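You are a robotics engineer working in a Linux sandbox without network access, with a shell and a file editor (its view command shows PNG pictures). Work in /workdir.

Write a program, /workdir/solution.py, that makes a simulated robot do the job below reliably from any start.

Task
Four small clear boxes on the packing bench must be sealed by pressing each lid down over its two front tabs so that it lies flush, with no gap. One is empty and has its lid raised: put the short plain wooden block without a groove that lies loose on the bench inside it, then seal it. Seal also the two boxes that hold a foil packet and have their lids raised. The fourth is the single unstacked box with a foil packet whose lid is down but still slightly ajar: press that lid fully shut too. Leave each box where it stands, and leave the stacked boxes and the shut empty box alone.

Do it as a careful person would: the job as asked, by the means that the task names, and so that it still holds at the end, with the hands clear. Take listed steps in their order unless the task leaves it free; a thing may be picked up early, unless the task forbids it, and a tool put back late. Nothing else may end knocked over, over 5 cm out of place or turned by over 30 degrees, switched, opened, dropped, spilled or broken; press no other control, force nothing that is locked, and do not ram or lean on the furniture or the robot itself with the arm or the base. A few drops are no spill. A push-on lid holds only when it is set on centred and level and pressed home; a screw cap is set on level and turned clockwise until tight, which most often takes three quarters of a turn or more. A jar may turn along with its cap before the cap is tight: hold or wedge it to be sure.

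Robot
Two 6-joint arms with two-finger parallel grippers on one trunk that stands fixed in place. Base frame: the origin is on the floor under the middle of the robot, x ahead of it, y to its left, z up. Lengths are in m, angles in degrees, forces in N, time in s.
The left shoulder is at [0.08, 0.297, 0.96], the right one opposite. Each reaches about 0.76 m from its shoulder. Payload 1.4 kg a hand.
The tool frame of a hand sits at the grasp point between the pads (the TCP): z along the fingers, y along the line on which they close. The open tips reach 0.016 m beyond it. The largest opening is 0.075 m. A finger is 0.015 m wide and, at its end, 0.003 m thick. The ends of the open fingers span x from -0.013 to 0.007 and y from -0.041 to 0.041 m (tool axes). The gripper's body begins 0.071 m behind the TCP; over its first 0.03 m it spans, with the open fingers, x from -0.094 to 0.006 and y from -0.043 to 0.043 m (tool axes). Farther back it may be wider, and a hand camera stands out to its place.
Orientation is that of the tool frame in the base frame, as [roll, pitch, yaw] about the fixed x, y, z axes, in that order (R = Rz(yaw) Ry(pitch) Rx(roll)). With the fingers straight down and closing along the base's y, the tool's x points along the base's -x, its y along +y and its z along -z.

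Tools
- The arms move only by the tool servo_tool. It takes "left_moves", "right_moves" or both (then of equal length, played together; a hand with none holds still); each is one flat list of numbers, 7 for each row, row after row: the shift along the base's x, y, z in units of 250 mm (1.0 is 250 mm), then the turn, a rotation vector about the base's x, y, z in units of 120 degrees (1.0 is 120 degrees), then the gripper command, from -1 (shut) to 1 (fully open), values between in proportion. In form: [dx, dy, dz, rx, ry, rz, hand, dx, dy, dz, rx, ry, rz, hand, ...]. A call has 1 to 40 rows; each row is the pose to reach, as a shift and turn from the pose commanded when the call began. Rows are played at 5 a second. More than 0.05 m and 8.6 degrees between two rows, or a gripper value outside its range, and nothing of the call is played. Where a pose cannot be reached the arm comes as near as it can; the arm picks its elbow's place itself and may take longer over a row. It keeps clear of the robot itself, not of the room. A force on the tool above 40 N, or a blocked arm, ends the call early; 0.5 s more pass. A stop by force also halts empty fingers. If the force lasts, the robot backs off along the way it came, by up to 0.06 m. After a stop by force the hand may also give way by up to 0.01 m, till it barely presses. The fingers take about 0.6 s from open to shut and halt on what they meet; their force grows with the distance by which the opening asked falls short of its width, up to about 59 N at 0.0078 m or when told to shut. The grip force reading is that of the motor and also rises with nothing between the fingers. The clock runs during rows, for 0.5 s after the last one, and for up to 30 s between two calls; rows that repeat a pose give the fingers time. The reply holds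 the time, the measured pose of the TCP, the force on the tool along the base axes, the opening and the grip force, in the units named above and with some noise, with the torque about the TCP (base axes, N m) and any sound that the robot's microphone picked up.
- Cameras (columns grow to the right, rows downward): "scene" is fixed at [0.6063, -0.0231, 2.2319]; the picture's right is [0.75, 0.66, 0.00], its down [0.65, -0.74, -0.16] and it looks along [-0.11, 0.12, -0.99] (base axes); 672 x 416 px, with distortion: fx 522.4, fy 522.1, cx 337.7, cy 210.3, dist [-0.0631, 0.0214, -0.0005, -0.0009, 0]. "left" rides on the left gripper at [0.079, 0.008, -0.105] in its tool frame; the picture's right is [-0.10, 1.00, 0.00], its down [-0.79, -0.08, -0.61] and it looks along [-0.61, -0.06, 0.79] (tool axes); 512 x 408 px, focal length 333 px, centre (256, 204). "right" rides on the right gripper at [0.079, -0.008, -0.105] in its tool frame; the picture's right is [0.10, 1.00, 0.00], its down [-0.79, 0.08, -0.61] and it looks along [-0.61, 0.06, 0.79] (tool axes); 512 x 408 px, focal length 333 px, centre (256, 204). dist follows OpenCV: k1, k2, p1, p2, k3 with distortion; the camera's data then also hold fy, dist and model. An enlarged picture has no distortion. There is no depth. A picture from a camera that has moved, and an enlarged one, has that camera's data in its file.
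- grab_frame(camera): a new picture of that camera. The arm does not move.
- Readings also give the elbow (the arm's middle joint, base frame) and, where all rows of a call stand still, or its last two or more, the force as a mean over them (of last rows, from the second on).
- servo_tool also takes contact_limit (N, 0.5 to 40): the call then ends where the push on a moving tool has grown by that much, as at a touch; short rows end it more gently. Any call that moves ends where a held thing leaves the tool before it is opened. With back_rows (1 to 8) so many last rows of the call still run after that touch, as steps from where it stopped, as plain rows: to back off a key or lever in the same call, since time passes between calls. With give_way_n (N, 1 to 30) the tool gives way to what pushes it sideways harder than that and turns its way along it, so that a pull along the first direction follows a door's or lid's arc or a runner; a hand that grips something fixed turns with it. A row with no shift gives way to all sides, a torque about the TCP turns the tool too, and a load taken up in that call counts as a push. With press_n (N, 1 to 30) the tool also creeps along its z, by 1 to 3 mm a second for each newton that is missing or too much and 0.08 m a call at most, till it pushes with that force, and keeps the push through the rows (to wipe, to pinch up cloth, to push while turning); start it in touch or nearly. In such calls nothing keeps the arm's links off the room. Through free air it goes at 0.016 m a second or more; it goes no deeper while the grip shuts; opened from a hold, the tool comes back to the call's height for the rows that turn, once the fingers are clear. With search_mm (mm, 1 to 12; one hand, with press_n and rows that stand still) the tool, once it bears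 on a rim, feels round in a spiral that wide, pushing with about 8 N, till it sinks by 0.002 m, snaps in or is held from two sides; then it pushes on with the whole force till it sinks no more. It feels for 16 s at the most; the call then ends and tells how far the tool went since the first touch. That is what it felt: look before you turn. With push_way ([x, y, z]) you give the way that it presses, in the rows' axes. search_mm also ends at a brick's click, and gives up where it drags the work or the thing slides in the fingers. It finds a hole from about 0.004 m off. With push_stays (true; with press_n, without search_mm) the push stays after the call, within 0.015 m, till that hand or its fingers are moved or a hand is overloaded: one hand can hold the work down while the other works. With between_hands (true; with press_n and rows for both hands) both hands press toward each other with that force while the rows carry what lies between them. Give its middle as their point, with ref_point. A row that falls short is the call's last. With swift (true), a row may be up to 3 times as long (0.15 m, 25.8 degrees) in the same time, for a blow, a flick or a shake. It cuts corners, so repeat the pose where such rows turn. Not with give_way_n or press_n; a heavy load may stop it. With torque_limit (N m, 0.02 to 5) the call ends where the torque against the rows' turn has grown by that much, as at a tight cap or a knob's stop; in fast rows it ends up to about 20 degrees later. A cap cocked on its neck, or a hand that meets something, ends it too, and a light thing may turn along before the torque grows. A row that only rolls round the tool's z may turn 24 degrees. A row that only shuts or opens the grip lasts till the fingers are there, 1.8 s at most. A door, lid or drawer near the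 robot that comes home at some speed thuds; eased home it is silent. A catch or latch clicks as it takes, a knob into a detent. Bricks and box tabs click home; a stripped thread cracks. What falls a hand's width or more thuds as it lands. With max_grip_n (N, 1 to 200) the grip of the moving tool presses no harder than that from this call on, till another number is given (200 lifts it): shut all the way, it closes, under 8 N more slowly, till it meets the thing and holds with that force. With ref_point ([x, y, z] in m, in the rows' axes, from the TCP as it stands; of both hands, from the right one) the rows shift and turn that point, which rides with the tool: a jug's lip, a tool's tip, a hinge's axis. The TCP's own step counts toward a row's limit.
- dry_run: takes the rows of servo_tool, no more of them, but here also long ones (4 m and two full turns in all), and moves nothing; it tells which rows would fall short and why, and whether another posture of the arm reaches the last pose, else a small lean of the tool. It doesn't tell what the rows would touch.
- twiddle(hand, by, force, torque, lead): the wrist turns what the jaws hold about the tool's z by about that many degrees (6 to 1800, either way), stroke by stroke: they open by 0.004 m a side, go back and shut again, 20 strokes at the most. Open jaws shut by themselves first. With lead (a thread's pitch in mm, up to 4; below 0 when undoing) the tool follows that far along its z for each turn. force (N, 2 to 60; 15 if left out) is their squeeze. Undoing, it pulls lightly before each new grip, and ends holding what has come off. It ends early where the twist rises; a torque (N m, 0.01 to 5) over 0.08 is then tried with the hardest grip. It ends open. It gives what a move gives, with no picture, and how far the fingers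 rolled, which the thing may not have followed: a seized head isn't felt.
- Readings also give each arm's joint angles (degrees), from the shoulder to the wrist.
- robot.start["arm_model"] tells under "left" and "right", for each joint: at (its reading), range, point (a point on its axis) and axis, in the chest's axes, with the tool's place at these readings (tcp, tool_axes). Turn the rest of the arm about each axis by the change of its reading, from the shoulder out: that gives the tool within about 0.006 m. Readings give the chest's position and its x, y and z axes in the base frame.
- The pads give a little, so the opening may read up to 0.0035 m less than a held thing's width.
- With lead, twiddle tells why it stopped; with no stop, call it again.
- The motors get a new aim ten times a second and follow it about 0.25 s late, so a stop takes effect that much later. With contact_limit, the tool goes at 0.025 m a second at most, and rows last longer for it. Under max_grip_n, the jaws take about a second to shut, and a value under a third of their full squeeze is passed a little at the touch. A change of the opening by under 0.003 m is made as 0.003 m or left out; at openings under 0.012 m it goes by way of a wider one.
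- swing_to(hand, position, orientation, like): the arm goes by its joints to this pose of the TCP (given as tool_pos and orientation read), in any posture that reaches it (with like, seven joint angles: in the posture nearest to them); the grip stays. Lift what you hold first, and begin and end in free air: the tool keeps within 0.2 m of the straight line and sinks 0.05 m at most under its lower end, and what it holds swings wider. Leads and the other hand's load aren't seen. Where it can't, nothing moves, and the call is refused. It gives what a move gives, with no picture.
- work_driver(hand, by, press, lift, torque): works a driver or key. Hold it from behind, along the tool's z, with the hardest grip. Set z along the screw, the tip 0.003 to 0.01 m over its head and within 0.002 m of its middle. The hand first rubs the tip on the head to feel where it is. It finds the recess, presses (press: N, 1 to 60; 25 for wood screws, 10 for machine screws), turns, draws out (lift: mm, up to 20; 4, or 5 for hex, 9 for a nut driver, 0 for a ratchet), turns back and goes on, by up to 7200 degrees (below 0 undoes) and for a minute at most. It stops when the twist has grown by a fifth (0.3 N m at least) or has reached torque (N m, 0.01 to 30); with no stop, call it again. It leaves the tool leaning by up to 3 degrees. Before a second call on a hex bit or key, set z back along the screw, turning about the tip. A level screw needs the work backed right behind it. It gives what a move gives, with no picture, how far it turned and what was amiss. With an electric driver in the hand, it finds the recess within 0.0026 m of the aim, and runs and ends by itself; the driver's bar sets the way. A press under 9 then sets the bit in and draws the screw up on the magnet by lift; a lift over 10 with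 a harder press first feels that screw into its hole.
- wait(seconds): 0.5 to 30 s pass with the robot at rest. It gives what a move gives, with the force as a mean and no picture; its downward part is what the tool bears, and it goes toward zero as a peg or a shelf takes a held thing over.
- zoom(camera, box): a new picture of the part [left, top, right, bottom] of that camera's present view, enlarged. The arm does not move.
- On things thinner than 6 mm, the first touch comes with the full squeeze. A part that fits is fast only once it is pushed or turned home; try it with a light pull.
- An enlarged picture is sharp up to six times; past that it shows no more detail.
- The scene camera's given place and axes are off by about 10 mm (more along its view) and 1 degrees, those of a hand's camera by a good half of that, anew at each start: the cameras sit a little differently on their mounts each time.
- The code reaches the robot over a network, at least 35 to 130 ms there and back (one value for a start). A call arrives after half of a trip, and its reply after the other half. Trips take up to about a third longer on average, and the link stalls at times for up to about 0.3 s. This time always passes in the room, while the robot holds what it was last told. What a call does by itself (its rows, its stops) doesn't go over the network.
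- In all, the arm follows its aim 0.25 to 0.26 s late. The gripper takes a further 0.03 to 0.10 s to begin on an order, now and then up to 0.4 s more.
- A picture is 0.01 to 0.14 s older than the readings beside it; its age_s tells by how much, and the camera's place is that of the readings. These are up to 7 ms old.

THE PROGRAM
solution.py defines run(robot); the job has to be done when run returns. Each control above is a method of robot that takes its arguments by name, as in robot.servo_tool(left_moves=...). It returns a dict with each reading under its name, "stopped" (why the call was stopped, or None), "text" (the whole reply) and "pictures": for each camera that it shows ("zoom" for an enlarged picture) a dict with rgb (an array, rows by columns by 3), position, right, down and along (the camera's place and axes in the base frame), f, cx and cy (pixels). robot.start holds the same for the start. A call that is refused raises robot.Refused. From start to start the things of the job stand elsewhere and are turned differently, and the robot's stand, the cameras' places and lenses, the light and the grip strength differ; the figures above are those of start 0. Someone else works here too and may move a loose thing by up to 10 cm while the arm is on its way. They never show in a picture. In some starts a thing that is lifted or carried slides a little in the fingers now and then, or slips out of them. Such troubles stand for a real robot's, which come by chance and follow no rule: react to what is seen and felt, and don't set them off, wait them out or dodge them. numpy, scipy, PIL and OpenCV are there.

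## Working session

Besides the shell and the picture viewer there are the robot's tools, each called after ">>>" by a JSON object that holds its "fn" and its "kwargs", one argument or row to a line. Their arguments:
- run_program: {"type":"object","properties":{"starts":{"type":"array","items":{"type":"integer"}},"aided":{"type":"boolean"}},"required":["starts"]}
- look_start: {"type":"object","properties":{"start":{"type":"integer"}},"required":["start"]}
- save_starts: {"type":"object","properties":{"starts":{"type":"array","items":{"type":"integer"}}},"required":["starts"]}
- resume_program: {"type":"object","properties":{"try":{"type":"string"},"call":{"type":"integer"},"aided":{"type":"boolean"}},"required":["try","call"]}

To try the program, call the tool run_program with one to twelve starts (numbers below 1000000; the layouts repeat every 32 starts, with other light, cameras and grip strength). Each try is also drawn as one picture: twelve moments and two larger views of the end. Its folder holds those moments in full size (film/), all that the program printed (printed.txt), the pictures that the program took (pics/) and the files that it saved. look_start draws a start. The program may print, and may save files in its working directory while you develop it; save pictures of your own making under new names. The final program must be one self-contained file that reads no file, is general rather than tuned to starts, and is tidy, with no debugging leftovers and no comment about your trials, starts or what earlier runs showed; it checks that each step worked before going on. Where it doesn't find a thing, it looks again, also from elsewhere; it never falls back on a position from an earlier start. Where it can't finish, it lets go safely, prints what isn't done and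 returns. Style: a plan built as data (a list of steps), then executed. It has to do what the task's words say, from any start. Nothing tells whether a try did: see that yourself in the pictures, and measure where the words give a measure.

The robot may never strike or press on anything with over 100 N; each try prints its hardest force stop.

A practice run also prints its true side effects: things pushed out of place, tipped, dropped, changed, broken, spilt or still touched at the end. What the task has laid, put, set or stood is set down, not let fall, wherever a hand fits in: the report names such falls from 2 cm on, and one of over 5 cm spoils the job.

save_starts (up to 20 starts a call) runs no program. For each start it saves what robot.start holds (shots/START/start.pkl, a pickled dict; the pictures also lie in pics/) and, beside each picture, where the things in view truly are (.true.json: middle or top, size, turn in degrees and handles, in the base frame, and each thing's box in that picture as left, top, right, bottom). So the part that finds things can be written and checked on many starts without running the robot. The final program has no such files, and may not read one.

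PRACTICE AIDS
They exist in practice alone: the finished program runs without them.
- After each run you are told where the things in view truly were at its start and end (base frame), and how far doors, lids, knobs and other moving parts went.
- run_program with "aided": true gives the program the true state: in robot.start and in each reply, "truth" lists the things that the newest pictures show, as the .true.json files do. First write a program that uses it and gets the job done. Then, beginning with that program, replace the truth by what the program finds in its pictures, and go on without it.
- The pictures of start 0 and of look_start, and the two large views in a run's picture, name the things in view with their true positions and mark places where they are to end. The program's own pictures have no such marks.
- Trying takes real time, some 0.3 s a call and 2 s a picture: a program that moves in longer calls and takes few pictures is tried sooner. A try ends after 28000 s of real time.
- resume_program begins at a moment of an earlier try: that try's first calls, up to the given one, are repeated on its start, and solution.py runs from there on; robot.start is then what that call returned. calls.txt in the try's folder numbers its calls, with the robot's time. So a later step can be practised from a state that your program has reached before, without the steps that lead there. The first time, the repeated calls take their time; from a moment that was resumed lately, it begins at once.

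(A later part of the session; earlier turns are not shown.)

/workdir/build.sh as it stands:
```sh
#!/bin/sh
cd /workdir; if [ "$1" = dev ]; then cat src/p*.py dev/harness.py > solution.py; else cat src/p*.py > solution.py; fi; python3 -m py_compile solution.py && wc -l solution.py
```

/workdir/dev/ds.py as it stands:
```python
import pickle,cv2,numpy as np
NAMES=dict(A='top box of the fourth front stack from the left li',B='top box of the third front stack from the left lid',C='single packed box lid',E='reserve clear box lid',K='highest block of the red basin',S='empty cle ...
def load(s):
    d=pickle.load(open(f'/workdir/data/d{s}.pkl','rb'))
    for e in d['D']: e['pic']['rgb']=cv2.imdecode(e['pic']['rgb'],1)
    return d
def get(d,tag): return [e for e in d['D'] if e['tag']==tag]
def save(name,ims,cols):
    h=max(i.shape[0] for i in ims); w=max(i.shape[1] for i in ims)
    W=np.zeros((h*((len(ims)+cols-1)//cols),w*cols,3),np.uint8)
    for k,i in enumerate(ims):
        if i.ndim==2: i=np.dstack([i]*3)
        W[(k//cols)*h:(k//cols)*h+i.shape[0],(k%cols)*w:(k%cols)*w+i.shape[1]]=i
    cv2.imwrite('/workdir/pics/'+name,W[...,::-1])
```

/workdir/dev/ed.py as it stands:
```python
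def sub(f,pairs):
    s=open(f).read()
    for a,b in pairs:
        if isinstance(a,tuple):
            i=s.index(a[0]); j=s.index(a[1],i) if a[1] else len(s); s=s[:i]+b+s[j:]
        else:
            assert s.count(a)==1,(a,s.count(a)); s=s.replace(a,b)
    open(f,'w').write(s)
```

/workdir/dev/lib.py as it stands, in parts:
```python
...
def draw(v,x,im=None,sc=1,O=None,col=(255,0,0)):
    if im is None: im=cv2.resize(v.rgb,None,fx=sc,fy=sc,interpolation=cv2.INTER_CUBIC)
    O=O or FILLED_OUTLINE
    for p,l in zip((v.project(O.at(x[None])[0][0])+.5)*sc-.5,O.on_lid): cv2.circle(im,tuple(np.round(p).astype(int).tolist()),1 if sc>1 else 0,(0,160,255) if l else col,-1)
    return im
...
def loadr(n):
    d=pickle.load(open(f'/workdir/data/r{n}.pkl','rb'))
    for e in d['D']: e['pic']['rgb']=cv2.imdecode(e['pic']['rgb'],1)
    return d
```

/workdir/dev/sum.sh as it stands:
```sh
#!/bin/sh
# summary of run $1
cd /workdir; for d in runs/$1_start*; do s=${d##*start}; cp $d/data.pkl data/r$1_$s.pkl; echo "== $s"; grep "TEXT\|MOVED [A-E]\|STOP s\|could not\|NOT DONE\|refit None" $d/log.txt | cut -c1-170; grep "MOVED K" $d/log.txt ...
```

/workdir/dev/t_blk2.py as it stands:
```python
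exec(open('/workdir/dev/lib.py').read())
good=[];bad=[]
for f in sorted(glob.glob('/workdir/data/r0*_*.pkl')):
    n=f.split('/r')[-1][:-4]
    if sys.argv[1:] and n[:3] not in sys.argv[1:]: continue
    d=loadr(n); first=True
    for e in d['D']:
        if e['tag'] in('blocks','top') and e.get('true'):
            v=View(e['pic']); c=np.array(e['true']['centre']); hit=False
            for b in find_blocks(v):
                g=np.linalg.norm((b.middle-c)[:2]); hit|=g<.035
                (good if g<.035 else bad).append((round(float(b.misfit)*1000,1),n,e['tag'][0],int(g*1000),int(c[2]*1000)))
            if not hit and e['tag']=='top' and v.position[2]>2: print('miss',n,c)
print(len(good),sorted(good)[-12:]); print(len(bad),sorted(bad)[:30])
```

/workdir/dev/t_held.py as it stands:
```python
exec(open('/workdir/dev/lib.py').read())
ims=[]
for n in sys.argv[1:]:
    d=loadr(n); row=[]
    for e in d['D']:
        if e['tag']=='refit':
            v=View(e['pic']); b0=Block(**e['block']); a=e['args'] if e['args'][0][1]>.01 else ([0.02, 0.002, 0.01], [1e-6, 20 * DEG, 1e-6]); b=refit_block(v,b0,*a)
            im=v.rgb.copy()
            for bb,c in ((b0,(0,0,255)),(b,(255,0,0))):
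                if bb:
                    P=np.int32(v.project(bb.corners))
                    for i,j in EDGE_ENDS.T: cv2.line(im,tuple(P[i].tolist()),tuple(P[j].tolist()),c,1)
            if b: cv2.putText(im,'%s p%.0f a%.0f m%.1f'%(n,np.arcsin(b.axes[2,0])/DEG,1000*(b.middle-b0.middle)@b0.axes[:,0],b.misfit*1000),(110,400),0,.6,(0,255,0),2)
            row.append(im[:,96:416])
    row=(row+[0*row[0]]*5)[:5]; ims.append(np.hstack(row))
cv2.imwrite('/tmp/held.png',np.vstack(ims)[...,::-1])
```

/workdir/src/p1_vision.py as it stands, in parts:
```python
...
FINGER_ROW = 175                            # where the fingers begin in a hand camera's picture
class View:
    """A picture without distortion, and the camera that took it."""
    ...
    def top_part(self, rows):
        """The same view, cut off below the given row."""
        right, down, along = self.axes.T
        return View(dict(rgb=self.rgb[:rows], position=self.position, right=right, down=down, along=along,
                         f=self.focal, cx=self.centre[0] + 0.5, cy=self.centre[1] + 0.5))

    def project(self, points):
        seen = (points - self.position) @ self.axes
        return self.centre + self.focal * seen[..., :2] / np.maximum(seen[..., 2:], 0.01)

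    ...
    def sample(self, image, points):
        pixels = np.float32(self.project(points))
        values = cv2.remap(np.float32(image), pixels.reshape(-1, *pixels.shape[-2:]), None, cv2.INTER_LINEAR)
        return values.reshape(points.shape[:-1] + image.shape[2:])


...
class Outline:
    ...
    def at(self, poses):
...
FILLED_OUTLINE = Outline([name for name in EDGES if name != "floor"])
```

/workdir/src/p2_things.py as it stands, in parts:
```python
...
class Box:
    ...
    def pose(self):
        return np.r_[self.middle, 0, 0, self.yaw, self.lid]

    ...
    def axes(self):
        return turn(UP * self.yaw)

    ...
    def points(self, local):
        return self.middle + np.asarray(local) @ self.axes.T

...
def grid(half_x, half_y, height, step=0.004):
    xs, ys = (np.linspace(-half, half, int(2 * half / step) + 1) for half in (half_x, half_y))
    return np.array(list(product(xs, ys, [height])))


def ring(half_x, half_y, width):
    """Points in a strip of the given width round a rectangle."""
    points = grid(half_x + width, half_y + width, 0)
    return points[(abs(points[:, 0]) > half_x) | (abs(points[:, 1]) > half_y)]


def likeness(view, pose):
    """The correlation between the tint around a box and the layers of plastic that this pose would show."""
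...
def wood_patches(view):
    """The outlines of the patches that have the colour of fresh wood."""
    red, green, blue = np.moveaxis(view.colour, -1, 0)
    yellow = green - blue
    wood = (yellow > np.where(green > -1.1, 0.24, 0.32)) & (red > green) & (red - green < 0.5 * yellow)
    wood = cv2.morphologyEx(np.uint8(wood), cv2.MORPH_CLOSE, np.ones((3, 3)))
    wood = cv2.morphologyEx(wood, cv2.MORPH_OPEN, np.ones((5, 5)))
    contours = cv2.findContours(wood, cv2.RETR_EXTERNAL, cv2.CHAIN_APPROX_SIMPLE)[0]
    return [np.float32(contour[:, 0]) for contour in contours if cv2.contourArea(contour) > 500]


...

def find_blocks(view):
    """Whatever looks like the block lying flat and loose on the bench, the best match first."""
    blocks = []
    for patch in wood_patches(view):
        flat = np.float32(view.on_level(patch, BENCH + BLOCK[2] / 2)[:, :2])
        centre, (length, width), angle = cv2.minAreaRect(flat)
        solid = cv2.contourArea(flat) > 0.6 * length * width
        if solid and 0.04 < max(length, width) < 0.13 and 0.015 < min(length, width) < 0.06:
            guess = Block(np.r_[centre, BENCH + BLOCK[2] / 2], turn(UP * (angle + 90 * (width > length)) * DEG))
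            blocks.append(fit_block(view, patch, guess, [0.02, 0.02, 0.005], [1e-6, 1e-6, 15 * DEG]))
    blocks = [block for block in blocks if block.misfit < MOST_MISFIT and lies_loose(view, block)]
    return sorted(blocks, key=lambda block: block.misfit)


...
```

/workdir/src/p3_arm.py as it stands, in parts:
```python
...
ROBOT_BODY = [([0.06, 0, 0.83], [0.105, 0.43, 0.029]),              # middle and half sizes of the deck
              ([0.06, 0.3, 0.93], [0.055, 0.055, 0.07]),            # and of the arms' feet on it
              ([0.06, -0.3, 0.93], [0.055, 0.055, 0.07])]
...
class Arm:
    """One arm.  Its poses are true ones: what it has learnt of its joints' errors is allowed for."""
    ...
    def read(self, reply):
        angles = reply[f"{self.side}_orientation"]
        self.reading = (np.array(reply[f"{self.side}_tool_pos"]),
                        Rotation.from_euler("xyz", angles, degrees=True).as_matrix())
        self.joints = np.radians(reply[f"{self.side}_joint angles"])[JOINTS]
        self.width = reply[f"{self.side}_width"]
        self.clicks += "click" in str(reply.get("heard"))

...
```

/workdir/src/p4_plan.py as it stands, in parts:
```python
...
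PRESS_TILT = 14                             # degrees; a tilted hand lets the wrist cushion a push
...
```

```bash
cd /workdir && python3 - <<'E'
exec(open('/workdir/dev/lib.py').read())
def share(view, block):
    red, green, blue = view.sample(view.colour, block.middle + ring(0.055, 0.02, 0.015) @ block.axes.T).T
    return np.mean((abs(red - blue) < 0.25) & (green > -1.1))
ims=[]
for n in ('016_12','016_31','017_63','017_53','017_32','017_118','017_57'):
  d=loadr(n); o=n
  for e in get(d,'top')+get(d,'blocks'):
    v=View(e['pic']); B=find_blocks(v)
    for b in B:
        bad=np.linalg.norm((b.middle-e['true']['centre'])[:2])>.05
        o+=' %s%.2f'%('X' if bad else '',share(v,b))
        if bad:
            u,w=np.int32(v.project(b.middle)); ims.append(v.rgb[max(w-120,0):w+120,max(u-120,0):u+120]); o+=str(b.middle)
  print(o)
save('t.png',ims,4)
E
```

```text
016_12 0.78 0.77 X0.56[0.786 0.82  0.772] X0.67[ 1.13  -0.5    0.775] 0.97 0.91 1.00
016_31 0.73 X0.80[ 0.089 -0.613  0.771] 0.85 0.99 1.00
017_63 0.73 0.73 1.00 X0.51[ 0.381 -0.763  0.772] 1.00 0.79 0.96 1.00
017_53 0.78 0.78 0.62 0.51 0.83 0.99 1.00
017_32 0.76 0.88 1.00 0.78 0.71 0.75 1.00
017_118 1.00 1.00 1.00 1.00
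017_57 1.00 1.00 1.00 1.00 1.00 1.00 1.00
```

View /workdir/pics/t.png

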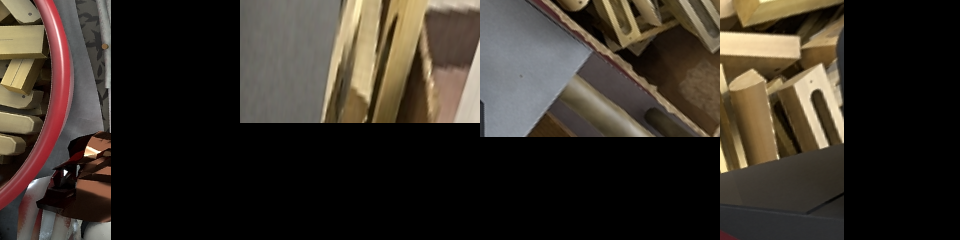

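```bash
cd /workdir && cat > /tmp/e.py <<'E'
exec(open('dev/ed.py').read())
sub('src/p2_things.py',[
(("    red, green, blue = view.sample(view.colour, block.middle","\n\ndef find_blocks"),'''    red, green, blue = np.moveaxis(view.colour, -1, 0)
    bench = (abs(red - blue) < 0.25) & (green > -1.1)
    return view.sample(bench, block.middle + ring(0.055, 0.02, 0.015) @ block.axes.T).mean() > 0.35
''')])
E
python3 /tmp/e.py; python3 - <<'E'
exec(open('/workdir/dev/lib.py').read())
def share(view, block):
    red, green, blue = np.moveaxis(view.colour, -1, 0)
    return view.sample((abs(red - blue) < 0.25) & (green > -1.1), block.middle + ring(0.055, 0.02, 0.015) @ block.axes.T).mean()
lies_loose=lambda v,b:True
for n in ('016_12','016_31','016_67','016_86','017_63','017_62','017_53','017_32','017_118','017_57'):
  d=loadr(n); o=n
  for e in get(d,'top')+get(d,'blocks'):
    v=View(e['pic']); B=find_blocks(v)
    for b in B:
        bad=np.linalg.norm((b.middle-e['true']['centre'])[:2])>.05
        o+=' %s%.2f'%('X' if bad else '',share(v,b))
  print(o)
E
./build.sh dev
```

```text
016_12 0.78 0.77 X0.00 X0.20 X0.14 X0.11 X0.11 X0.26 0.95 0.90 1.00
016_31 0.73 X0.46 0.86 0.99 1.00
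016_67 0.85 0.86 0.85 1.00
016_86 1.00 1.00 0.98 1.00
017_63 0.73 0.73 X0.35 1.00 X0.04 X0.17 1.00 0.78 0.96 1.00
017_62 0.88 X0.30 0.86 0.92 0.90 1.00
017_53 0.78 0.78 0.62 0.51 0.83 0.79 1.00
017_32 0.76 0.88 1.00 0.53 0.60 0.60 1.00
017_118 1.00 1.00 0.76 1.00
017_57 1.00 X0.00 1.00 X0.01 1.00 0.98 1.00 0.77 1.00
1424 solution.py
```

>>> {"fn": "run_program", "kwargs": {
  "starts": [150,89,60,56,40,49],
  "aided": true
}}

```text
start 150: the program ran to its end; ended at 206 s after 115 calls; force stops 0; side effects: none; picture: runs/020_start150/film.png
truly, at the start (base frame, m): highest block of the red basin middle [0.209, -0.25, 0.771], turned 43.0 degrees; reserve clear box top [0.352, -0.156, 0.763], turned -92.0 degrees; reserve clear box lid middle [0.406, -0.158, 0.841], turned to 85.0 degrees (shut 0.0, open 175.0); top box of the fourth front stack from the left li middle [0.405, 0.282, 0.841], turned to 80.0 degrees (shut 0.0, open 175.0); top box of the third front stack from the left lid middle [0.378, 0.063, 0.841], turned to 80.0 degrees (shut 0.0, open 175.0); single packed box lid middle [0.771, 0.088, 0.801], turned to 3.8 degrees (shut 0.0, open 175.0); boxed foil packet middle [0.326, 0.065, 0.775], turned -92.0 degrees; top box of the third front stack from the left middle [0.327, 0.065, 0.773], turned -92.0 degrees; reserve clear box middle [0.35, -0.156, 0.773], turned -92.0 degrees; boxed foil packet middle [0.359, 0.284, 0.775], turned -92.0 degrees; top box of the fourth front stack from the left middle [0.354, 0.284, 0.773], turned -92.0 degrees; square foil scrap middle [0.452, -0.132, 0.763], its own corners [[0.465, -0.114, 0.76], [0.432, -0.122, 0.76], [0.439, -0.149, 0.764], [0.472, -0.141, 0.765]], 100% lying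 open; loose foil packet middle [0.481, -0.067, 0.771], turned -3.0 degrees; blue flowered mat middle [0.542, 0.061, 0.762], its own corners [[0.456, 0.142, 0.762], [0.443, -0.002, 0.762], [0.627, -0.019, 0.762], [0.64, 0.125, 0.762]], 100% lying open; teal flowered mat middle [0.548, 0.211, 0.762], its own corners [[0.459, 0.29, 0.762], [0.447, 0.151, 0.762], [0.636, 0.134, 0.762], [0.648, 0.272, 0.762]], 100% lying open; half-round grooved block middle [0.562, -0.233, 0.9], turned 155.0 degrees
truly, at the end (base frame, m): highest block of the red basin middle [0.366, -0.155, 0.775], turned 88.0 degrees; reserve clear box top [0.351, -0.157, 0.763], turned -92.0 degrees; reserve clear box lid middle [0.35, -0.157, 0.794], turned to -0.0 degrees (shut 0.0, open 175.0); top box of the fourth front stack from the left li middle [0.354, 0.284, 0.794], turned to -0.0 degrees (shut 0.0, open 175.0); top box of the third front stack from the left lid middle [0.328, 0.065, 0.794], turned to -0.0 degrees (shut 0.0, open 175.0); single packed box lid middle [0.776, 0.088, 0.797], turned to -0.0 degrees (shut 0.0, open 175.0); boxed foil packet middle [0.359, 0.284, 0.775], turned -92.0 degrees
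truly, parts that move: reserve clear box lid turns from 0 (shut) to 175 (open) degrees: 85 at the start, -0 to 85 on the way, -0 at the end; top box of the fourth front stack from the left li turns from 0 (shut) to 175 (open) degrees: 80 at the start, -0 to 80 on the way, -0 at the end; top box of the third front stack from the left lid turns from 0 (shut) to 175 (open) degrees: 80 at the start, -0 to 80 on the way, -0 at the end; single packed box lid turns from 0 (shut) to 175 (open) degrees: 3.8 at the start, -0 to 3.8 on the way, -0 at the end; empty clear box lid turns from 0 (shut) to 175 (open) degrees: 0 at the start, 0 to 0 on the way, 0 at the end; stacked clear box lid turns from 0 (shut) to 175 (open) degrees: -0 at the start, -0 to -0 on the way, -0 at the end; stacked clear box lid turns from 0 (shut) to 175 (open) degrees: -0 at the start, -0 to -0 on the way, -0 at the end; stacked clear box lid turns from 0 (shut) to 175 (open) degrees: -0 at the start, -0 to -0 on the way, -0 at the end
END {'E': (-0.0, 1), 'B': (-0.0, 0), 'A': (-0.0, 1), 'C': (-0.0, 5)}
real 329 cpu 34

start 89: the program ran to its end; ended at 219 s after 117 calls; force stops 0; side effects: none; picture: runs/020_start89/film.png
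truly, at the start (base frame, m): highest block of the red basin middle [0.223, -0.079, 0.771], turned -2.0 degrees; reserve clear box top [0.337, -0.151, 0.763], turned -94.0 degrees; reserve clear box lid middle [0.391, -0.155, 0.841], turned to 85.0 degrees (shut 0.0, open 175.0); top box of the fourth front stack from the left li middle [0.404, 0.285, 0.841], turned to 80.0 degrees (shut 0.0, open 175.0); top box of the third front stack from the left lid middle [0.37, 0.067, 0.841], turned to 80.0 degrees (shut 0.0, open 175.0); single packed box lid middle [0.764, 0.079, 0.801], turned to 3.8 degrees (shut 0.0, open 175.0); boxed foil packet middle [0.319, 0.07, 0.775], turned -94.0 degrees; top box of the third front stack from the left middle [0.319, 0.07, 0.773], turned -94.0 degrees; reserve clear box middle [0.335, -0.151, 0.773], turned -94.0 degrees; boxed foil packet middle [0.358, 0.288, 0.775], turned -94.0 degrees; top box of the fourth front stack from the left middle [0.353, 0.289, 0.773], turned -94.0 degrees; square foil scrap middle [0.437, -0.13, 0.763], its own corners [[0.451, -0.113, 0.76], [0.418, -0.12, 0.76], [0.424, -0.147, 0.764], [0.457, -0.14, 0.765]], 100% lying open; loose foil packet middle [0.469, -0.067, 0.771], turned -5.0 degrees; half-round grooved block middle [0.544, -0.235, 0.9], turned 153.0 degrees; grooved block middle [0.559, -0.207, 0.869], turned -6.0 degrees; grooved block middle [0.493, -0.322, 0.883], turned -99.0 degrees
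truly, at the end (base frame, m): highest block of the red basin middle [0.345, -0.149, 0.775], turned -94.0 degrees; reserve clear box top [0.337, -0.151, 0.763], turned -94.0 degrees; reserve clear box lid middle [0.336, -0.151, 0.794], turned to -0.0 degrees (shut 0.0, open 175.0); top box of the fourth front stack from the left li middle [0.354, 0.288, 0.794], turned to -0.0 degrees (shut 0.0, open 175.0); top box of the third front stack from the left lid middle [0.32, 0.07, 0.794], turned to -0.0 degrees (shut 0.0, open 175.0); single packed box lid middle [0.775, 0.077, 0.797], turned to -0.0 degrees (shut 0.0, open 175.0)
truly, parts that move: reserve clear box lid turns from 0 (shut) to 175 (open) degrees: 85 at the start, -0 to 85 on the way, -0 at the end; top box of the fourth front stack from the left li turns from 0 (shut) to 175 (open) degrees: 80 at the start, -0 to 80 on the way, -0 at the end; top box of the third front stack from the left lid turns from 0 (shut) to 175 (open) degrees: 80 at the start, -0 to 80 on the way, -0 at the end; single packed box lid turns from 0 (shut) to 175 (open) degrees: 3.8 at the start, -0 to 3.8 on the way, -0 at the end; empty clear box lid turns from 0 (shut) to 175 (open) degrees: 0 at the start, 0 to 0 on the way, 0 at the end; stacked clear box lid turns from 0 (shut) to 175 (open) degrees: -0 at the start, -0 to -0 on the way, -0 at the end; stacked clear box lid turns from 0 (shut) to 175 (open) degrees: -0 at the start, -0 to -0 on the way, -0 at the end; stacked clear box lid turns from 0 (shut) to 175 (open) degrees: -0 at the start, -0 to -0 on the way, -0 at the end
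END {'E': (-0.0, 0), 'B': (-0.0, 0), 'A': (-0.0, 0), 'C': (-0.0, 12)}
real 410 cpu 35

start 60: the program ran to its end; ended at 211 s after 117 calls; force stops 1, the hardest at 40 N; side effects: none; picture: runs/020_start60/film.png
truly, at the start (base frame, m): highest block of the red basin middle [0.201, -0.072, 0.771], turned -83.0 degrees; reserve clear box top [0.359, -0.197, 0.763], turned -89.0 degrees; reserve clear box lid middle [0.413, -0.196, 0.841], turned to 85.0 degrees (shut 0.0, open 175.0); top box of the fourth front stack from the left li middle [0.392, 0.243, 0.841], turned to 80.0 degrees (shut 0.0, open 175.0); top box of the third front stack from the left lid middle [0.376, 0.023, 0.841], turned to 80.0 degrees (shut 0.0, open 175.0); single packed box lid middle [0.767, 0.066, 0.801], turned to 3.8 degrees (shut 0.0, open 175.0); boxed foil packet middle [0.346, 0.243, 0.775], turned -89.0 degrees; top box of the fourth front stack from the left middle [0.341, 0.243, 0.773], turned -89.0 degrees; boxed foil packet middle [0.324, 0.022, 0.775], turned -89.0 degrees; top box of the third front stack from the left middle [0.324, 0.022, 0.773], turned -89.0 degrees; reserve clear box middle [0.357, -0.197, 0.773], turned -89.0 degrees; long foil scrap middle [0.424, 0.329, 0.761], its own corners [[0.41, 0.355, 0.76], [0.415, 0.3, 0.76], [0.438, 0.302, 0.76], [0.433, 0.357, 0.76]], 100% lying open; square foil scrap middle [0.458, -0.168, 0.763], its own corners [[0.47, -0.15, 0.76], [0.438, -0.159, 0.76], [0.446, -0.186, 0.764], [0.478, -0.177, 0.765]], 100% lying open; loose foil packet middle [0.484, -0.102, 0.771], turned 0.0 degrees; teal flowered mat middle [0.539, 0.178, 0.762], its own corners [[0.446, 0.253, 0.762], [0.44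, 0.114, 0.762], [0.63, 0.105, 0.762], [0.636, 0.244, 0.762]], 100% lying open; empty clear box lid middle [0.53, 0.314, 0.794], turned to 0.0 degrees (shut 0.0, open 175.0)
truly, at the end (base frame, m): highest block of the red basin middle [0.36, -0.2, 0.775], turned -90.0 degrees; reserve clear box top [0.358, -0.197, 0.763], turned -89.0 degrees; reserve clear box lid middle [0.357, -0.197, 0.794], turned to -0.0 degrees (shut 0.0, open 175.0); top box of the fourth front stack from the left li middle [0.342, 0.243, 0.794], turned to -0.0 degrees (shut 0.0, open 175.0); top box of the third front stack from the left lid middle [0.325, 0.022, 0.794], turned to -0.0 degrees (shut 0.0, open 175.0); single packed box lid middle [0.777, 0.071, 0.797], turned to -0.0 degrees (shut 0.0, open 175.0); used foil sheet middle [0.412, 0.567, 0.761], its own corners [[0.5, 0.611, 0.776], [0.318, 0.589, 0.737], [0.323, 0.523, 0.747], [0.505, 0.545, 0.788]], 100% lying open
truly, parts that move: reserve clear box lid turns from 0 (shut) to 175 (open) degrees: 85 at the start, -0 to 85 on the way, -0 at the end; top box of the fourth front stack from the left li turns from 0 (shut) to 175 (open) degrees: 80 at the start, -0 to 80 on the way, -0 at the end; top box of the third front stack from the left lid turns from 0 (shut) to 175 (open) degrees: 80 at the start, -0 to 80 on the way, -0 at the end; single packed box lid turns from 0 (shut) to 175 (open) degrees: 3.8 at the start, -0 to 3.8 on the way, -0 at the end; empty clear box lid turns from 0 (shut) to 175 (open) degrees: 0 at the start, 0 to 0 on the way, 0 at the end; stacked clear box lid turns from 0 (shut) to 175 (open) degrees: -0 at the start, -0 to -0 on the way, -0 at the end; stacked clear box lid turns from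 0 (shut) to 175 (open) degrees: -0 at the start, -0 to -0 on the way, -0 at the end; stacked clear box lid turns from 0 (shut) to 175 (open) degrees: -0 at the start, -0 to -0 on the way, -0 at the end
the right arm did not finish its move (stopped in row 5 (right hand): the force on the tool passed its limit at 40 N (the readings are from after the stop); the commanded pose is now the measured one)
END {'E': (-0.0, 1), 'B': (-0.0, 0), 'A': (-0.0, 1), 'C': (-0.0, 10)}
real 330 cpu 32

start 56: the program ran to its end; ended at 229 s after 122 calls; force stops 1, the hardest at 40 N; side effects: none; picture: runs/020_start56/film.png
truly, at the start (base frame, m): highest block of the red basin middle [0.225, 0.009, 0.771], turned -80.0 degrees; reserve clear box top [0.324, -0.108, 0.763], turned -105.0 degrees; reserve clear box lid middle [0.376, -0.122, 0.841], turned to 85.0 degrees (shut 0.0, open 175.0); top box of the fourth front stack from the left li middle [0.427, 0.292, 0.841], turned to 80.0 degrees (shut 0.0, open 175.0); top box of the third front stack from the left lid middle [0.381, 0.076, 0.841], turned to 80.0 degrees (shut 0.0, open 175.0); single packed box lid middle [0.775, 0.066, 0.801], turned to 3.8 degrees (shut 0.0, open 175.0); boxed foil packet middle [0.33, 0.083, 0.775], turned -97.0 degrees; reserve clear box middle [0.322, -0.108, 0.773], turned -105.0 degrees; top box of the third front stack from the left middle [0.33, 0.082, 0.773], turned -97.0 degrees; boxed foil packet middle [0.382, 0.298, 0.775], turned -97.0 degrees; top box of the fourth front stack from the left middle [0.376, 0.299, 0.773], turned -97.0 degrees; square foil scrap middle [0.437, -0.124, 0.763], its own corners [[0.452, -0.108, 0.76], [0.419,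 -0.113, 0.76], [0.423, -0.141, 0.764], [0.456, -0.135, 0.765]], 100% lying open; loose foil packet middle [0.472, -0.062, 0.771], turned -8.0 degrees; half-round grooved block middle [0.538, -0.235, 0.9], turned 150.0 degrees; grooved block middle [0.554, -0.208, 0.869], turned -9.0 degrees; grooved block middle [0.482, -0.319, 0.883], turned -102.0 degrees
truly, at the end (base frame, m): highest block of the red basin middle [0.335, -0.106, 0.775], turned -106.0 degrees; reserve clear box top [0.323, -0.108, 0.763], turned -105.0 degrees; reserve clear box lid middle [0.322, -0.108, 0.794], turned to -0.0 degrees (shut 0.0, open 175.0); top box of the fourth front stack from the left li middle [0.377, 0.298, 0.794], turned to -0.0 degrees (shut 0.0, open 175.0); top box of the third front stack from the left lid middle [0.331, 0.082, 0.794], turned to -0.0 degrees (shut 0.0, open 175.0); single packed box lid middle [0.785, 0.066, 0.797], turned to -0.0 degrees (shut 0.0, open 175.0)
truly, parts that move: reserve clear box lid turns from 0 (shut) to 175 (open) degrees: 85 at the start, -0 to 85 on the way, -0 at the end; top box of the fourth front stack from the left li turns from 0 (shut) to 175 (open) degrees: 80 at the start, -0 to 80 on the way, -0 at the end; top box of the third front stack from the left lid turns from 0 (shut) to 175 (open) degrees: 80 at the start, -0 to 80 on the way, -0 at the end; single packed box lid turns from 0 (shut) to 175 (open) degrees: 3.8 at the start, -0 to 3.8 on the way, -0 at the end; empty clear box lid turns from 0 (shut) to 175 (open) degrees: 0 at the start, 0 to 0 on the way, 0 at the end; stacked clear box lid turns from 0 (shut) to 175 (open) degrees: -0 at the start, -0 to -0 on the way, -0 at the end; stacked clear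 box lid turns from 0 (shut) to 175 (open) degrees: -0 at the start, -0 to -0 on the way, -0 at the end; stacked clear box lid turns from 0 (shut) to 175 (open) degrees: -0 at the start, -0 to -0 on the way, -0 at the end
the right arm did not finish its move (stopped in row 4 (right hand): the force on the tool passed its limit at 40 N (the readings are from after the stop); the commanded pose is now the measured one)
END {'E': (-0.0, 1), 'B': (-0.0, 0), 'A': (-0.0, 0), 'C': (-0.0, 10)}
real 341 cpu 35

start 40: the program ran to its end; ended at 234 s after 124 calls; force stops 0; side effects: none; picture: runs/020_start40/film.png
truly, at the start (base frame, m): highest block of the red basin middle [0.482, -0.131, 0.771], turned -38.0 degrees; reserve clear box top [0.656, -0.101, 0.763], turned -50.0 degrees; reserve clear box lid middle [0.697, -0.066, 0.841], turned to 85.0 degrees (shut 0.0, open 175.0); top box of the fourth front stack from the left li middle [0.401, 0.26, 0.841], turned to 80.0 degrees (shut 0.0, open 175.0); top box of the third front stack from the left lid middle [0.528, 0.079, 0.841], turned to 80.0 degrees (shut 0.0, open 175.0); single packed box lid middle [0.803, 0.361, 0.801], turned to 3.8 degrees (shut 0.0, open 175.0); boxed foil packet middle [0.366, 0.23, 0.775], turned -50.0 degrees; top box of the fourth front stack from the left middle [0.362, 0.227, 0.773], turned -50.0 degrees; boxed foil packet middle [0.488, 0.046, 0.775], turned -50.0 degrees; top box of the third front stack from the left middle [0.489, 0.046, 0.773], turned -50.0 degrees; long foil scrap middle [0.371, 0.346, 0.761], its own corners [[0.344, 0.358, 0.76], [0.382, 0.318, 0.76], [0.399, 0.334, 0.76], [0.36, 0.374, 0.76]], 100% lying open; empty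 clear box lid middle [0.462, 0.403, 0.794], turned to 0.0 degrees (shut 0.0, open 175.0); empty clear box middle [0.462, 0.403, 0.774], turned -141.0 degrees; teal flowered mat middle [0.555, 0.303, 0.762], its own corners [[0.436, 0.301, 0.762], [0.52, 0.19, 0.762], [0.672, 0.304, 0.762], [0.589, 0.415, 0.762]], 100% lying open; used foil sheet middle [0.286, 0.474, 0.777], its own corners [[0.211, 0.476, 0.771], [0.302, 0.395, 0.763], [0.353, 0.467, 0.785], [0.277, 0.555, 0.79]], 100% lying open; blue flowered mat middle [0.652, 0.187, 0.762], its own corners [[0.533, 0.19, 0.762], [0.62, 0.075, 0.762], [0.768, 0.185, 0.762], [0.681, 0.301, 0.762]], 100% lying open
truly, at the end (base frame, m): highest block of the red basin middle [0.655, -0.102, 0.775], turned -51.0 degrees; reserve clear box top [0.655, -0.101, 0.763], turned -50.0 degrees; reserve clear box lid middle [0.654, -0.102, 0.794], turned to -0.0 degrees (shut 0.0, open 175.0); top box of the fourth front stack from the left li middle [0.362, 0.227, 0.794], turned to -0.0 degrees (shut 0.0, open 175.0); top box of the third front stack from the left lid middle [0.489, 0.046, 0.794], turned to -0.0 degrees (shut 0.0, open 175.0); single packed box lid middle [0.805, 0.368, 0.797], turned to -0.0 degrees (shut 0.0, open 175.0); used foil sheet middle [0.286, 0.474, 0.777], its own corners [[0.211, 0.476, 0.771], [0.302, 0.395, 0.763], [0.353, 0.467, 0.785], [0.277, 0.555, 0.79]], 100% lying open
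truly, parts that move: reserve clear box lid turns from 0 (shut) to 175 (open) degrees: 85 at the start, -0 to 85 on the way, -0 at the end; top box of the fourth front stack from the left li turns from 0 (shut) to 175 (open) degrees: 80 at the start, -0 to 80 on the way, -0 at the end; top box of the third front stack from the left lid turns from 0 (shut) to 175 (open) degrees: 80 at the start, -0 to 80 on the way, -0 at the end; single packed box lid turns from 0 (shut) to 175 (open) degrees: 3.8 at the start, -0 to 3.8 on the way, -0 at the end; empty clear box lid turns from 0 (shut) to 175 (open) degrees: 0 at the start, 0 to 0 on the way, 0 at the end; stacked clear box lid turns from 0 (shut) to 175 (open) degrees: -0 at the start, -0 to -0 on the way, -0 at the end; stacked clear box lid turns from 0 (shut) to 175 (open) degrees: -0 at the start, -0 to -0 on the way, -0 at the end; stacked clear box lid turns from 0 (shut) to 175 (open) degrees: -0 at the start, -0 to -0 on the way, -0 at the end
could not lower the lid of the empty box: the box does not seem to be where it was
END {'E': (-0.0, 1), 'B': (-0.0, 0), 'A': (-0.0, 0), 'C': (-0.0, 9)}
real 327 cpu 36

start 49: the program ran to its end; ended at 210 s after 118 calls; force stops 0; side effects: none; picture: runs/020_start49/film.png
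truly, at the start (base frame, m): highest block of the red basin middle [0.22, -0.217, 0.771], turned -67.0 degrees; reserve clear box top [0.342, -0.176, 0.763], turned -93.0 degrees; reserve clear box lid middle [0.396, -0.179, 0.841], turned to 85.0 degrees (shut 0.0, open 175.0); top box of the fourth front stack from the left li middle [0.403, 0.262, 0.841], turned to 80.0 degrees (shut 0.0, open 175.0); top box of the third front stack from the left lid middle [0.372, 0.043, 0.841], turned to 80.0 degrees (shut 0.0, open 175.0); single packed box lid middle [0.766, 0.061, 0.801], turned to 3.8 degrees (shut 0.0, open 175.0); boxed foil packet middle [0.357, 0.264, 0.775], turned -93.0 degrees; boxed foil packet middle [0.321, 0.045, 0.775], turned -93.0 degrees; reserve clear box middle [0.34, -0.176, 0.773], turned -93.0 degrees; top box of the fourth front stack from the left middle [0.352, 0.264, 0.773], turned -93.0 degrees; top box of the third front stack from the left middle [0.321, 0.045, 0.773], turned -93.0 degrees; square foil scrap middle [0.443, -0.153, 0.763], its own corners [[0.456, -0.136, 0.76], [0.423, -0.143, 0.76], [0.429, -0.171, 0.764], [0.462, -0.163, 0.765]], 100% lying open; loose foil packet middle [0.473, -0.089, 0.771], turned -4.0 degrees; long foil scrap middle [0.44, 0.345, 0.761], its own corners [[0.428, 0.372, 0.76], [0.429, 0.317, 0.76], [0.452, 0.318, 0.76], [0.451, 0.373, 0.76]], 100% lying open; half-round grooved block middle [0.551, -0.257, 0.9], turned 154.0 degrees; teal flowered mat middle [0.545, 0.187, 0.762], its own corners [[0.457, 0.268, 0.762], [0.442, 0.13, 0.762], [0.632, 0.109, 0.762], [0.646, 0.247, 0.762]], 100% lying open
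truly, at the end (base frame, m): highest block of the red basin middle [0.345, -0.176, 0.775], turned -92.0 degrees; reserve clear box top [0.342, -0.176, 0.763], turned -93.0 degrees; reserve clear box lid middle [0.341, -0.176, 0.794], turned to -0.0 degrees (shut 0.0, open 175.0); top box of the fourth front stack from the left li middle [0.352, 0.264, 0.794], turned to -0.0 degrees (shut 0.0, open 175.0); top box of the third front stack from the left lid middle [0.322, 0.045, 0.794], turned to -0.0 degrees (shut 0.0, open 175.0); single packed box lid middle [0.776, 0.07, 0.797], turned to -0.0 degrees (shut 0.0, open 175.0); used foil sheet middle [0.443, 0.583, 0.761], its own corners [[0.534, 0.622, 0.776], [0.351, 0.611, 0.737], [0.352, 0.545, 0.747], [0.535, 0.555, 0.788]], 100% lying open; grooved block middle [0.512, -0.457, 0.885], turned -113.0 degrees
truly, parts that move: reserve clear box lid turns from 0 (shut) to 175 (open) degrees: 85 at the start, -0 to 85 on the way, -0 at the end; top box of the fourth front stack from the left li turns from 0 (shut) to 175 (open) degrees: 80 at the start, -0 to 80 on the way, -0 at the end; top box of the third front stack from the left lid turns from 0 (shut) to 175 (open) degrees: 80 at the start, -0 to 80 on the way, -0 at the end; single packed box lid turns from 0 (shut) to 175 (open) degrees: 3.8 at the start, -0 to 3.8 on the way, -0 at the end; empty clear box lid turns from 0 (shut) to 175 (open) degrees: 0 at the start, 0 to 0 on the way, 0 at the end; stacked clear box lid turns from 0 (shut) to 175 (open) degrees: -0 at the start, -0 to -0 on the way, -0 at the end; stacked clear box lid turns from 0 (shut) to 175 (open) degrees: -0 at the start, -0 to -0 on the way, -0 at the end; stacked clear box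 lid turns from 0 (shut) to 175 (open) degrees: -0 at the start, -0 to -0 on the way, -0 at the end
END {'E': (-0.0, 0), 'B': (-0.0, 0), 'A': (-0.0, 1), 'C': (-0.0, 16)}
real 362 cpu 34
```

```bash
cd /workdir
sh dev/sum.sh 020 | cut -c1-260; grep -h -B4 "STOP s" runs/020*/log.txt | cut -c1-200; grep -h " held " runs/020*/log.txt | cut -c1-120
```

```text
== 150
195.7    MOVED C [4 0 0] z 0.79
38.5:0.815 41.3:0.821 43.1:0.822 44.6:0.808 45.8:0.793 47.0:0.78 48.5:0.775 88.3:0.775 
E 0.30(-0.020) E 0.42(-0.018) E 0.33(0.041) B 0.32(-0.019) B 0.28(0.036) A 0.31(0.000) A 0.30(0.055) C 0.32(0.044) 
E:3.8 E:3.0 E:-0.0 B:3.8 B:-0.0 A:3.8 A:2.9 A:-0.0 C:-0.0 pushes 4
== 40
 61.2 >> could not lower the lid of the empty box: the box does not seem to be where it was
224.0    MOVED C [2 8 0] z 0.79
38.0:0.811 40.9:0.829 42.9:0.825 44.4:0.812 45.6:0.794 46.9:0.788 48.3:0.775 50.8:0.775 
E 0.45(0.002) E 0.43(-0.007) E 0.45(0.001) E 0.37(0.062) B 0.43(0.000) B 0.38(0.065) A 0.33(0.004) A 0.32(0.040) C 0.28(0.049) 
E:75.1 E:3.8 E:-0.0 B:3.8 B:-0.0 A:3.8 A:2.8 A:-0.0 C:-0.0 pushes 5
== 49
192.5    MOVED C [7 3 0] z 0.79
195.9    MOVED C [6 3 0] z 0.79
199.5    MOVED C [-3  6  0] z 0.79
38.0:0.814 41.1:0.823 42.8:0.818 44.1:0.812 45.5:0.793 46.6:0.78 48.2:0.775 
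E 0.43(-0.004) E 0.45(-0.005) E 0.33(0.064) B 0.37(0.000) B 0.29(0.066) A 0.27(0.000) A 0.27(0.059) C 0.26(0.055) 
E:3.8 E:2.8 E:-0.0 B:3.8 B:-0.0 A:3.8 A:2.7 A:-0.0 C:-0.0 pushes 7
== 56
107.4    HEARD click STOP stopped in row 4 (right hand): the force on the tool passed its limit at 40 N (the readings are from after the stop); the commanded pose is now 
214.2    MOVED C [6 0 0] z 0.79
217.7    MOVED C [3 0 0] z 0.79
42.0:0.816 44.8:0.843 46.6:0.822 48.0:0.814 49.4:0.791 50.6:0.78 52.4:0.775 
E 0.40(-0.009) E 0.43(-0.008) E 0.39(-0.011) E 0.37(0.044) B 0.38(0.000) B 0.32(0.056) A 0.36(0.002) A 0.31(0.053) C 0.29(0.054) 
E:3.8 E:3.1 E:2.4 E:-0.0 B:3.8 B:-0.0 A:3.8 A:3.1 A:-0.0 C:-0.0 pushes 5
== 60
 92.6    HEARD click STOP stopped in row 5 (right hand): the force on the tool passed its limit at 40 N (the readings are from after the stop); the commanded pose is now 
200.2    MOVED C [9 4 0] z 0.79
39.6:0.775 40.8:0.814 44.1:0.817 46.3:0.819 47.8:0.809 49.0:0.789 50.2:0.779 51.8:0.775 
E 0.45(-0.001) E 0.45(-0.004) E 0.37(0.059) B 0.30(0.000) B 0.32(0.056) A 0.35(0.002) A 0.34(0.068) C 0.30(0.066) 
E:3.8 E:2.6 E:-0.0 B:3.8 B:2.7 B:-0.0 A:3.8 A:2.8 A:-0.0 C:-0.0 pushes 4
== 89
204.5    MOVED C [ 7 -1  0] z 0.79
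207.9    MOVED C [4 0 0] z 0.79
37.3:0.771 38.5:0.814 43.5:0.818 45.3:0.82 46.8:0.81 48.2:0.789 49.4:0.78 51.1:0.775 
E 0.47(0.004) E 0.47(0.005) E 0.31(0.077) B 0.38(0.000) B 0.26(0.068) A 0.39(0.002) A 0.25(0.061) C 0.31(0.048) 
E:3.8 E:2.4 E:-0.0 B:3.8 B:3.1 B:-0.0 A:3.8 A:3.0 A:-0.0 C:-0.0 pushes 6
104.2   edge right [ 0.299 -0.104  0.814] off [0 0 4] [ 0.1 -0.1  0. ] tilt 14 lag [ 0.   1.1  0.6 -1.6  0.2 -0.2] F [-2.1, -1.3, 5.1]
106.0    LID E 3.1 -> 2.4
106.0   push tip [ 302 -101  802] q [ 41.5  15.  125.9  21.2  91.8   7.2] lag [0.  0.7 0.4 0.2 0.1 0. ] F [0.2, 0.1, 3.3] [2.4, 80.0, 80.0, 3.8]
107.4    LID E 2.4 -> -0.0
107.4    HEARD click STOP stopped in row 4 (right hand): the force on the tool passed its limit at 40 N (the readings are from after the stop); the commanded pose is now the measured one
--
 89.2   edge right [ 0.331 -0.225  0.813] off [0 0 3] [ 0.4 -0.1 -0.2] tilt 12 lag [-0.   0.8  0.6 -1.1  0.  -0. ] F [-0.3, -0.1, 4.3]
 91.2    LID E 3.4 -> 2.6
 91.2   push tip [ 333 -223  799] q [ 11.5   8.7 137.8  22.3  88.2  86.1] lag [-0.2  0.5  0.3  0.3  0.   0. ] F [-2.2, -1.5, 2.4] [2.6, 80.0, 80.0, 3.8]
 92.6    LID E 2.6 -> -0.0
 92.6    HEARD click STOP stopped in row 5 (right hand): the force on the tool passed its limit at 40 N (the readings are from after the stop); the commanded pose is now the measured one
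 38.5 held [ 2  0 13] change [1 0 2] [ 0.   3.5 -0. ] misfit 0.4 w 0.0244
 41.3 held [ 2  0 12] change [ 1  0 -1] [-0.  -2.5 -0. ] misfit 0.1 w 0.0244
 43.1 held [ 3  0 11] change [0 0 0] [-0.   0.2  0. ] misfit 0.2 w 0.0244
 38.0 held [-3  0 11] change [-3  0  1] [0.  1.1 0. ] misfit 0.2 w 0.0241
 40.9 held [-3  0 11] change [0 0 0] [-0.   0.4  0. ] misfit 0.1 w 0.0241
 42.9 held [-2  0 11] change [0 0 0] [ 0. -0.  0.] misfit 0.1 w 0.0241
 38.0 held [ 1  0 13] change [1 0 3] [-0.  -0.2  0. ] misfit 0.4 w 0.0244
 41.1 held [ 1  0 12] change [0 0 0] [-0.   0.2  0. ] misfit 0.2 w 0.0244
 42.8 held [ 1  0 12] change [0 0 0] [-0.  -0.1  0. ] misfit 0.2 w 0.0244
 42.0 held [ 3  1 10] change [3 1 0] [-0.  2. -0.] misfit 0.3 w 0.0243
 44.8 held [ 3  1 10] change [0 0 0] [-0.  -0.3  0. ] misfit 0.2 w 0.0243
 46.6 held [ 3  1 10] change [0 0 0] [ 0.   0.1 -0. ] misfit 0.2 w 0.0243
 40.8 held [-4  0 12] change [-2  0  0] [ 0.  -0.1 -0. ] misfit 0.3 w 0.0243
 44.1 held [-4  0 13] change [0 0 1] [ 0.  -0.8 -0. ] misfit 0.2 w 0.0243
 46.3 held [-4  0 13] change [0 0 0] [-0.   0.4  0. ] misfit 0.2 w 0.0243
 38.5 held [10 -1 11] change [10 -1  1] [-0.  -0.3 -0. ] misfit 0.2 w 0.024
 43.5 held [11  0 11] change [1 0 0] [-0. -0.  0.] misfit 0.3 w 0.024
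 45.3 held [11  0 11] change [0 0 1] [-0.  -0.8  0. ] misfit 0.3 w 0.024
```

```bash
cd /workdir && awk '$1>50 && $1<100' runs/020_start40/log.txt | cut -c1-200 | grep -v " box "; awk '$1>180' runs/020_start49/log.txt | cut -c1-220; python3 - <<'E'
exec(open('/workdir/dev/lib.py').read())
ims=[]
for n in ('020_40','020_49'):
    d=loadr(n); o=n
    for e in d['D']:
        if e['tag'].startswith('close'):
            v=View(e['pic']); b=Box(**e['box']); t=v.top_part(FINGER_ROW)
            iv=t.sample(np.ones(t.rgb.shape[:2]), FILLED_OUTLINE.at(b.pose[None])[0]).mean()
            lk=max(likeness(t, replace(b, middle=p).pose) for p in b.points(grid(0.006, 0.006, 0, 0.003)))
            im=draw(v,b.pose); cv2.putText(im,'%s iv%.2f lk%.2f'%(e['tag'],iv,lk),(10,400),0,.8,(0,255,0),2); ims.append(im)
save('t.png',ims[:6],3)
E
```

```text
 50.8    MOVED K [-3 -2  0] z 0.775
 54.5 fit E tint -0.007 0.43 d [0 0 1] [0.3 0.  0. ] lid 84.4 dist 0.33 dep 66
 54.5   insp right err (array([ 2, -2,  1]), -1.2, 85.0) dq [ 0.8  0.2  0.9  0.9 -0.2 -3.1] [ 11 -10   1] mount [ 2 -1  0]
 54.5 blocks [([3, -2, -2], -0.6, 0.1)]
 54.5 >> done: put the block into the empty box
 70.6 blocks [([3, -5, -4], 0.2, 0.1)]
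 82.3 fit E tint 0.001 0.45 d [-1  1  1] [ 0.4 -0.1 -0.8] lid 84.6 dist 0.33 dep 66
 82.3   insp right err (array([ 3, -3,  1]), -0.9, 85.0) dq [ 0.8  0.2  0.9  1.  -0.2 -3.3] [ 11 -11   1] mount [ 2 -1  0]
 89.8   edge right [ 0.692 -0.018  0.918] off [-2  0 -8] [-0.  -0.5 -0.1] tilt 42 lag [-0.3  2.2 -4.1  2.6 -0.5 -0.2] F [1.7, 0.6, 1.0]
 91.5    LID E 85.0 -> 75.1
 91.5   edge right [ 0.692 -0.018  0.888] off [ -2  -2 -14] [-0.5  1.4  0.1] tilt 42 lag [-0.2  1.4 -3.   2.3 -0.2 -0.1] F [-5.3, -2.1, -0.8]
 96.4    LID E 75.1 -> 3.8
180.1 fit C tint 0.055 0.26 d [  2 -14   5] [-0.5  1.3 -1.5] lid 3.8 dist 0.35 dep 59
180.1   insp left err (array([-15,  -5,   0]), 1.1, 3.8) dq [-1.3  0.5  0.9  1.  -1.9 -0.9] [-12 -11   4] mount [ 1  2 -7]
187.3   edge left [0.719 0.058 0.834] off [ -4  -3 -14] [ 0.1  1.1 -0.4] tilt 45 lag [-0.   0.1 -1.5  1.3  0.4  0.1] F [4.5, -2.4, -1.5]
188.3   edge left [0.719 0.058 0.821] off [ 0 -1 -2] [0.2 0.2 0. ] tilt 45 lag [-0.2 -0.6 -0.5  0.7  0.2  0.1] F [6.2, -2.2, -1.7]
189.3   edge left [0.719 0.058 0.811] off [1 0 9] [ 0.1 -0.3  0.1] tilt 45 lag [-0.2 -0.4  1.  -0.6 -0.1  0.1] F [-7.9, 3.0, 0.5]
192.5    MOVED C [7 3 0] z 0.79
192.5   push tip [733  56 806] q [ 19.7  80.3  27.5  24.8 103.7 105.1] lag [-0.2  0.3  0.3  1.2 -0.5 -0.2] F [11.0, -4.3, -0.9] [-0.0, -0.0, -0.0, 3.4]
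195.9    MOVED C [6 3 0] z 0.79
195.9   push tip [736  57 806] q [ 19.6  80.3  28.3  23.2 103.8 105.3] lag [-0.1  0.3 -0.5  2.8 -0.6 -0.4] F [12.4, -3.6, -1.5] [-0.0, -0.0, -0.0, 3.5]
199.5    MOVED C [-3  6  0] z 0.79
199.5    LID C 3.5 -> -0.0
199.5    HEARD click STOP None
199.5   push tip [731  61 801] q [ 19.3  79.6  29.4  24.5 103.5 104.9] lag [ 0.2  1.  -1.6  1.5 -0.3  0. ] F [-12.8, 4.3, 1.5] [-0.0, -0.0, -0.0, -0.0]
200.6 >> done: press home the lid of the ajar box
209.7 >> done: clear the hands
```

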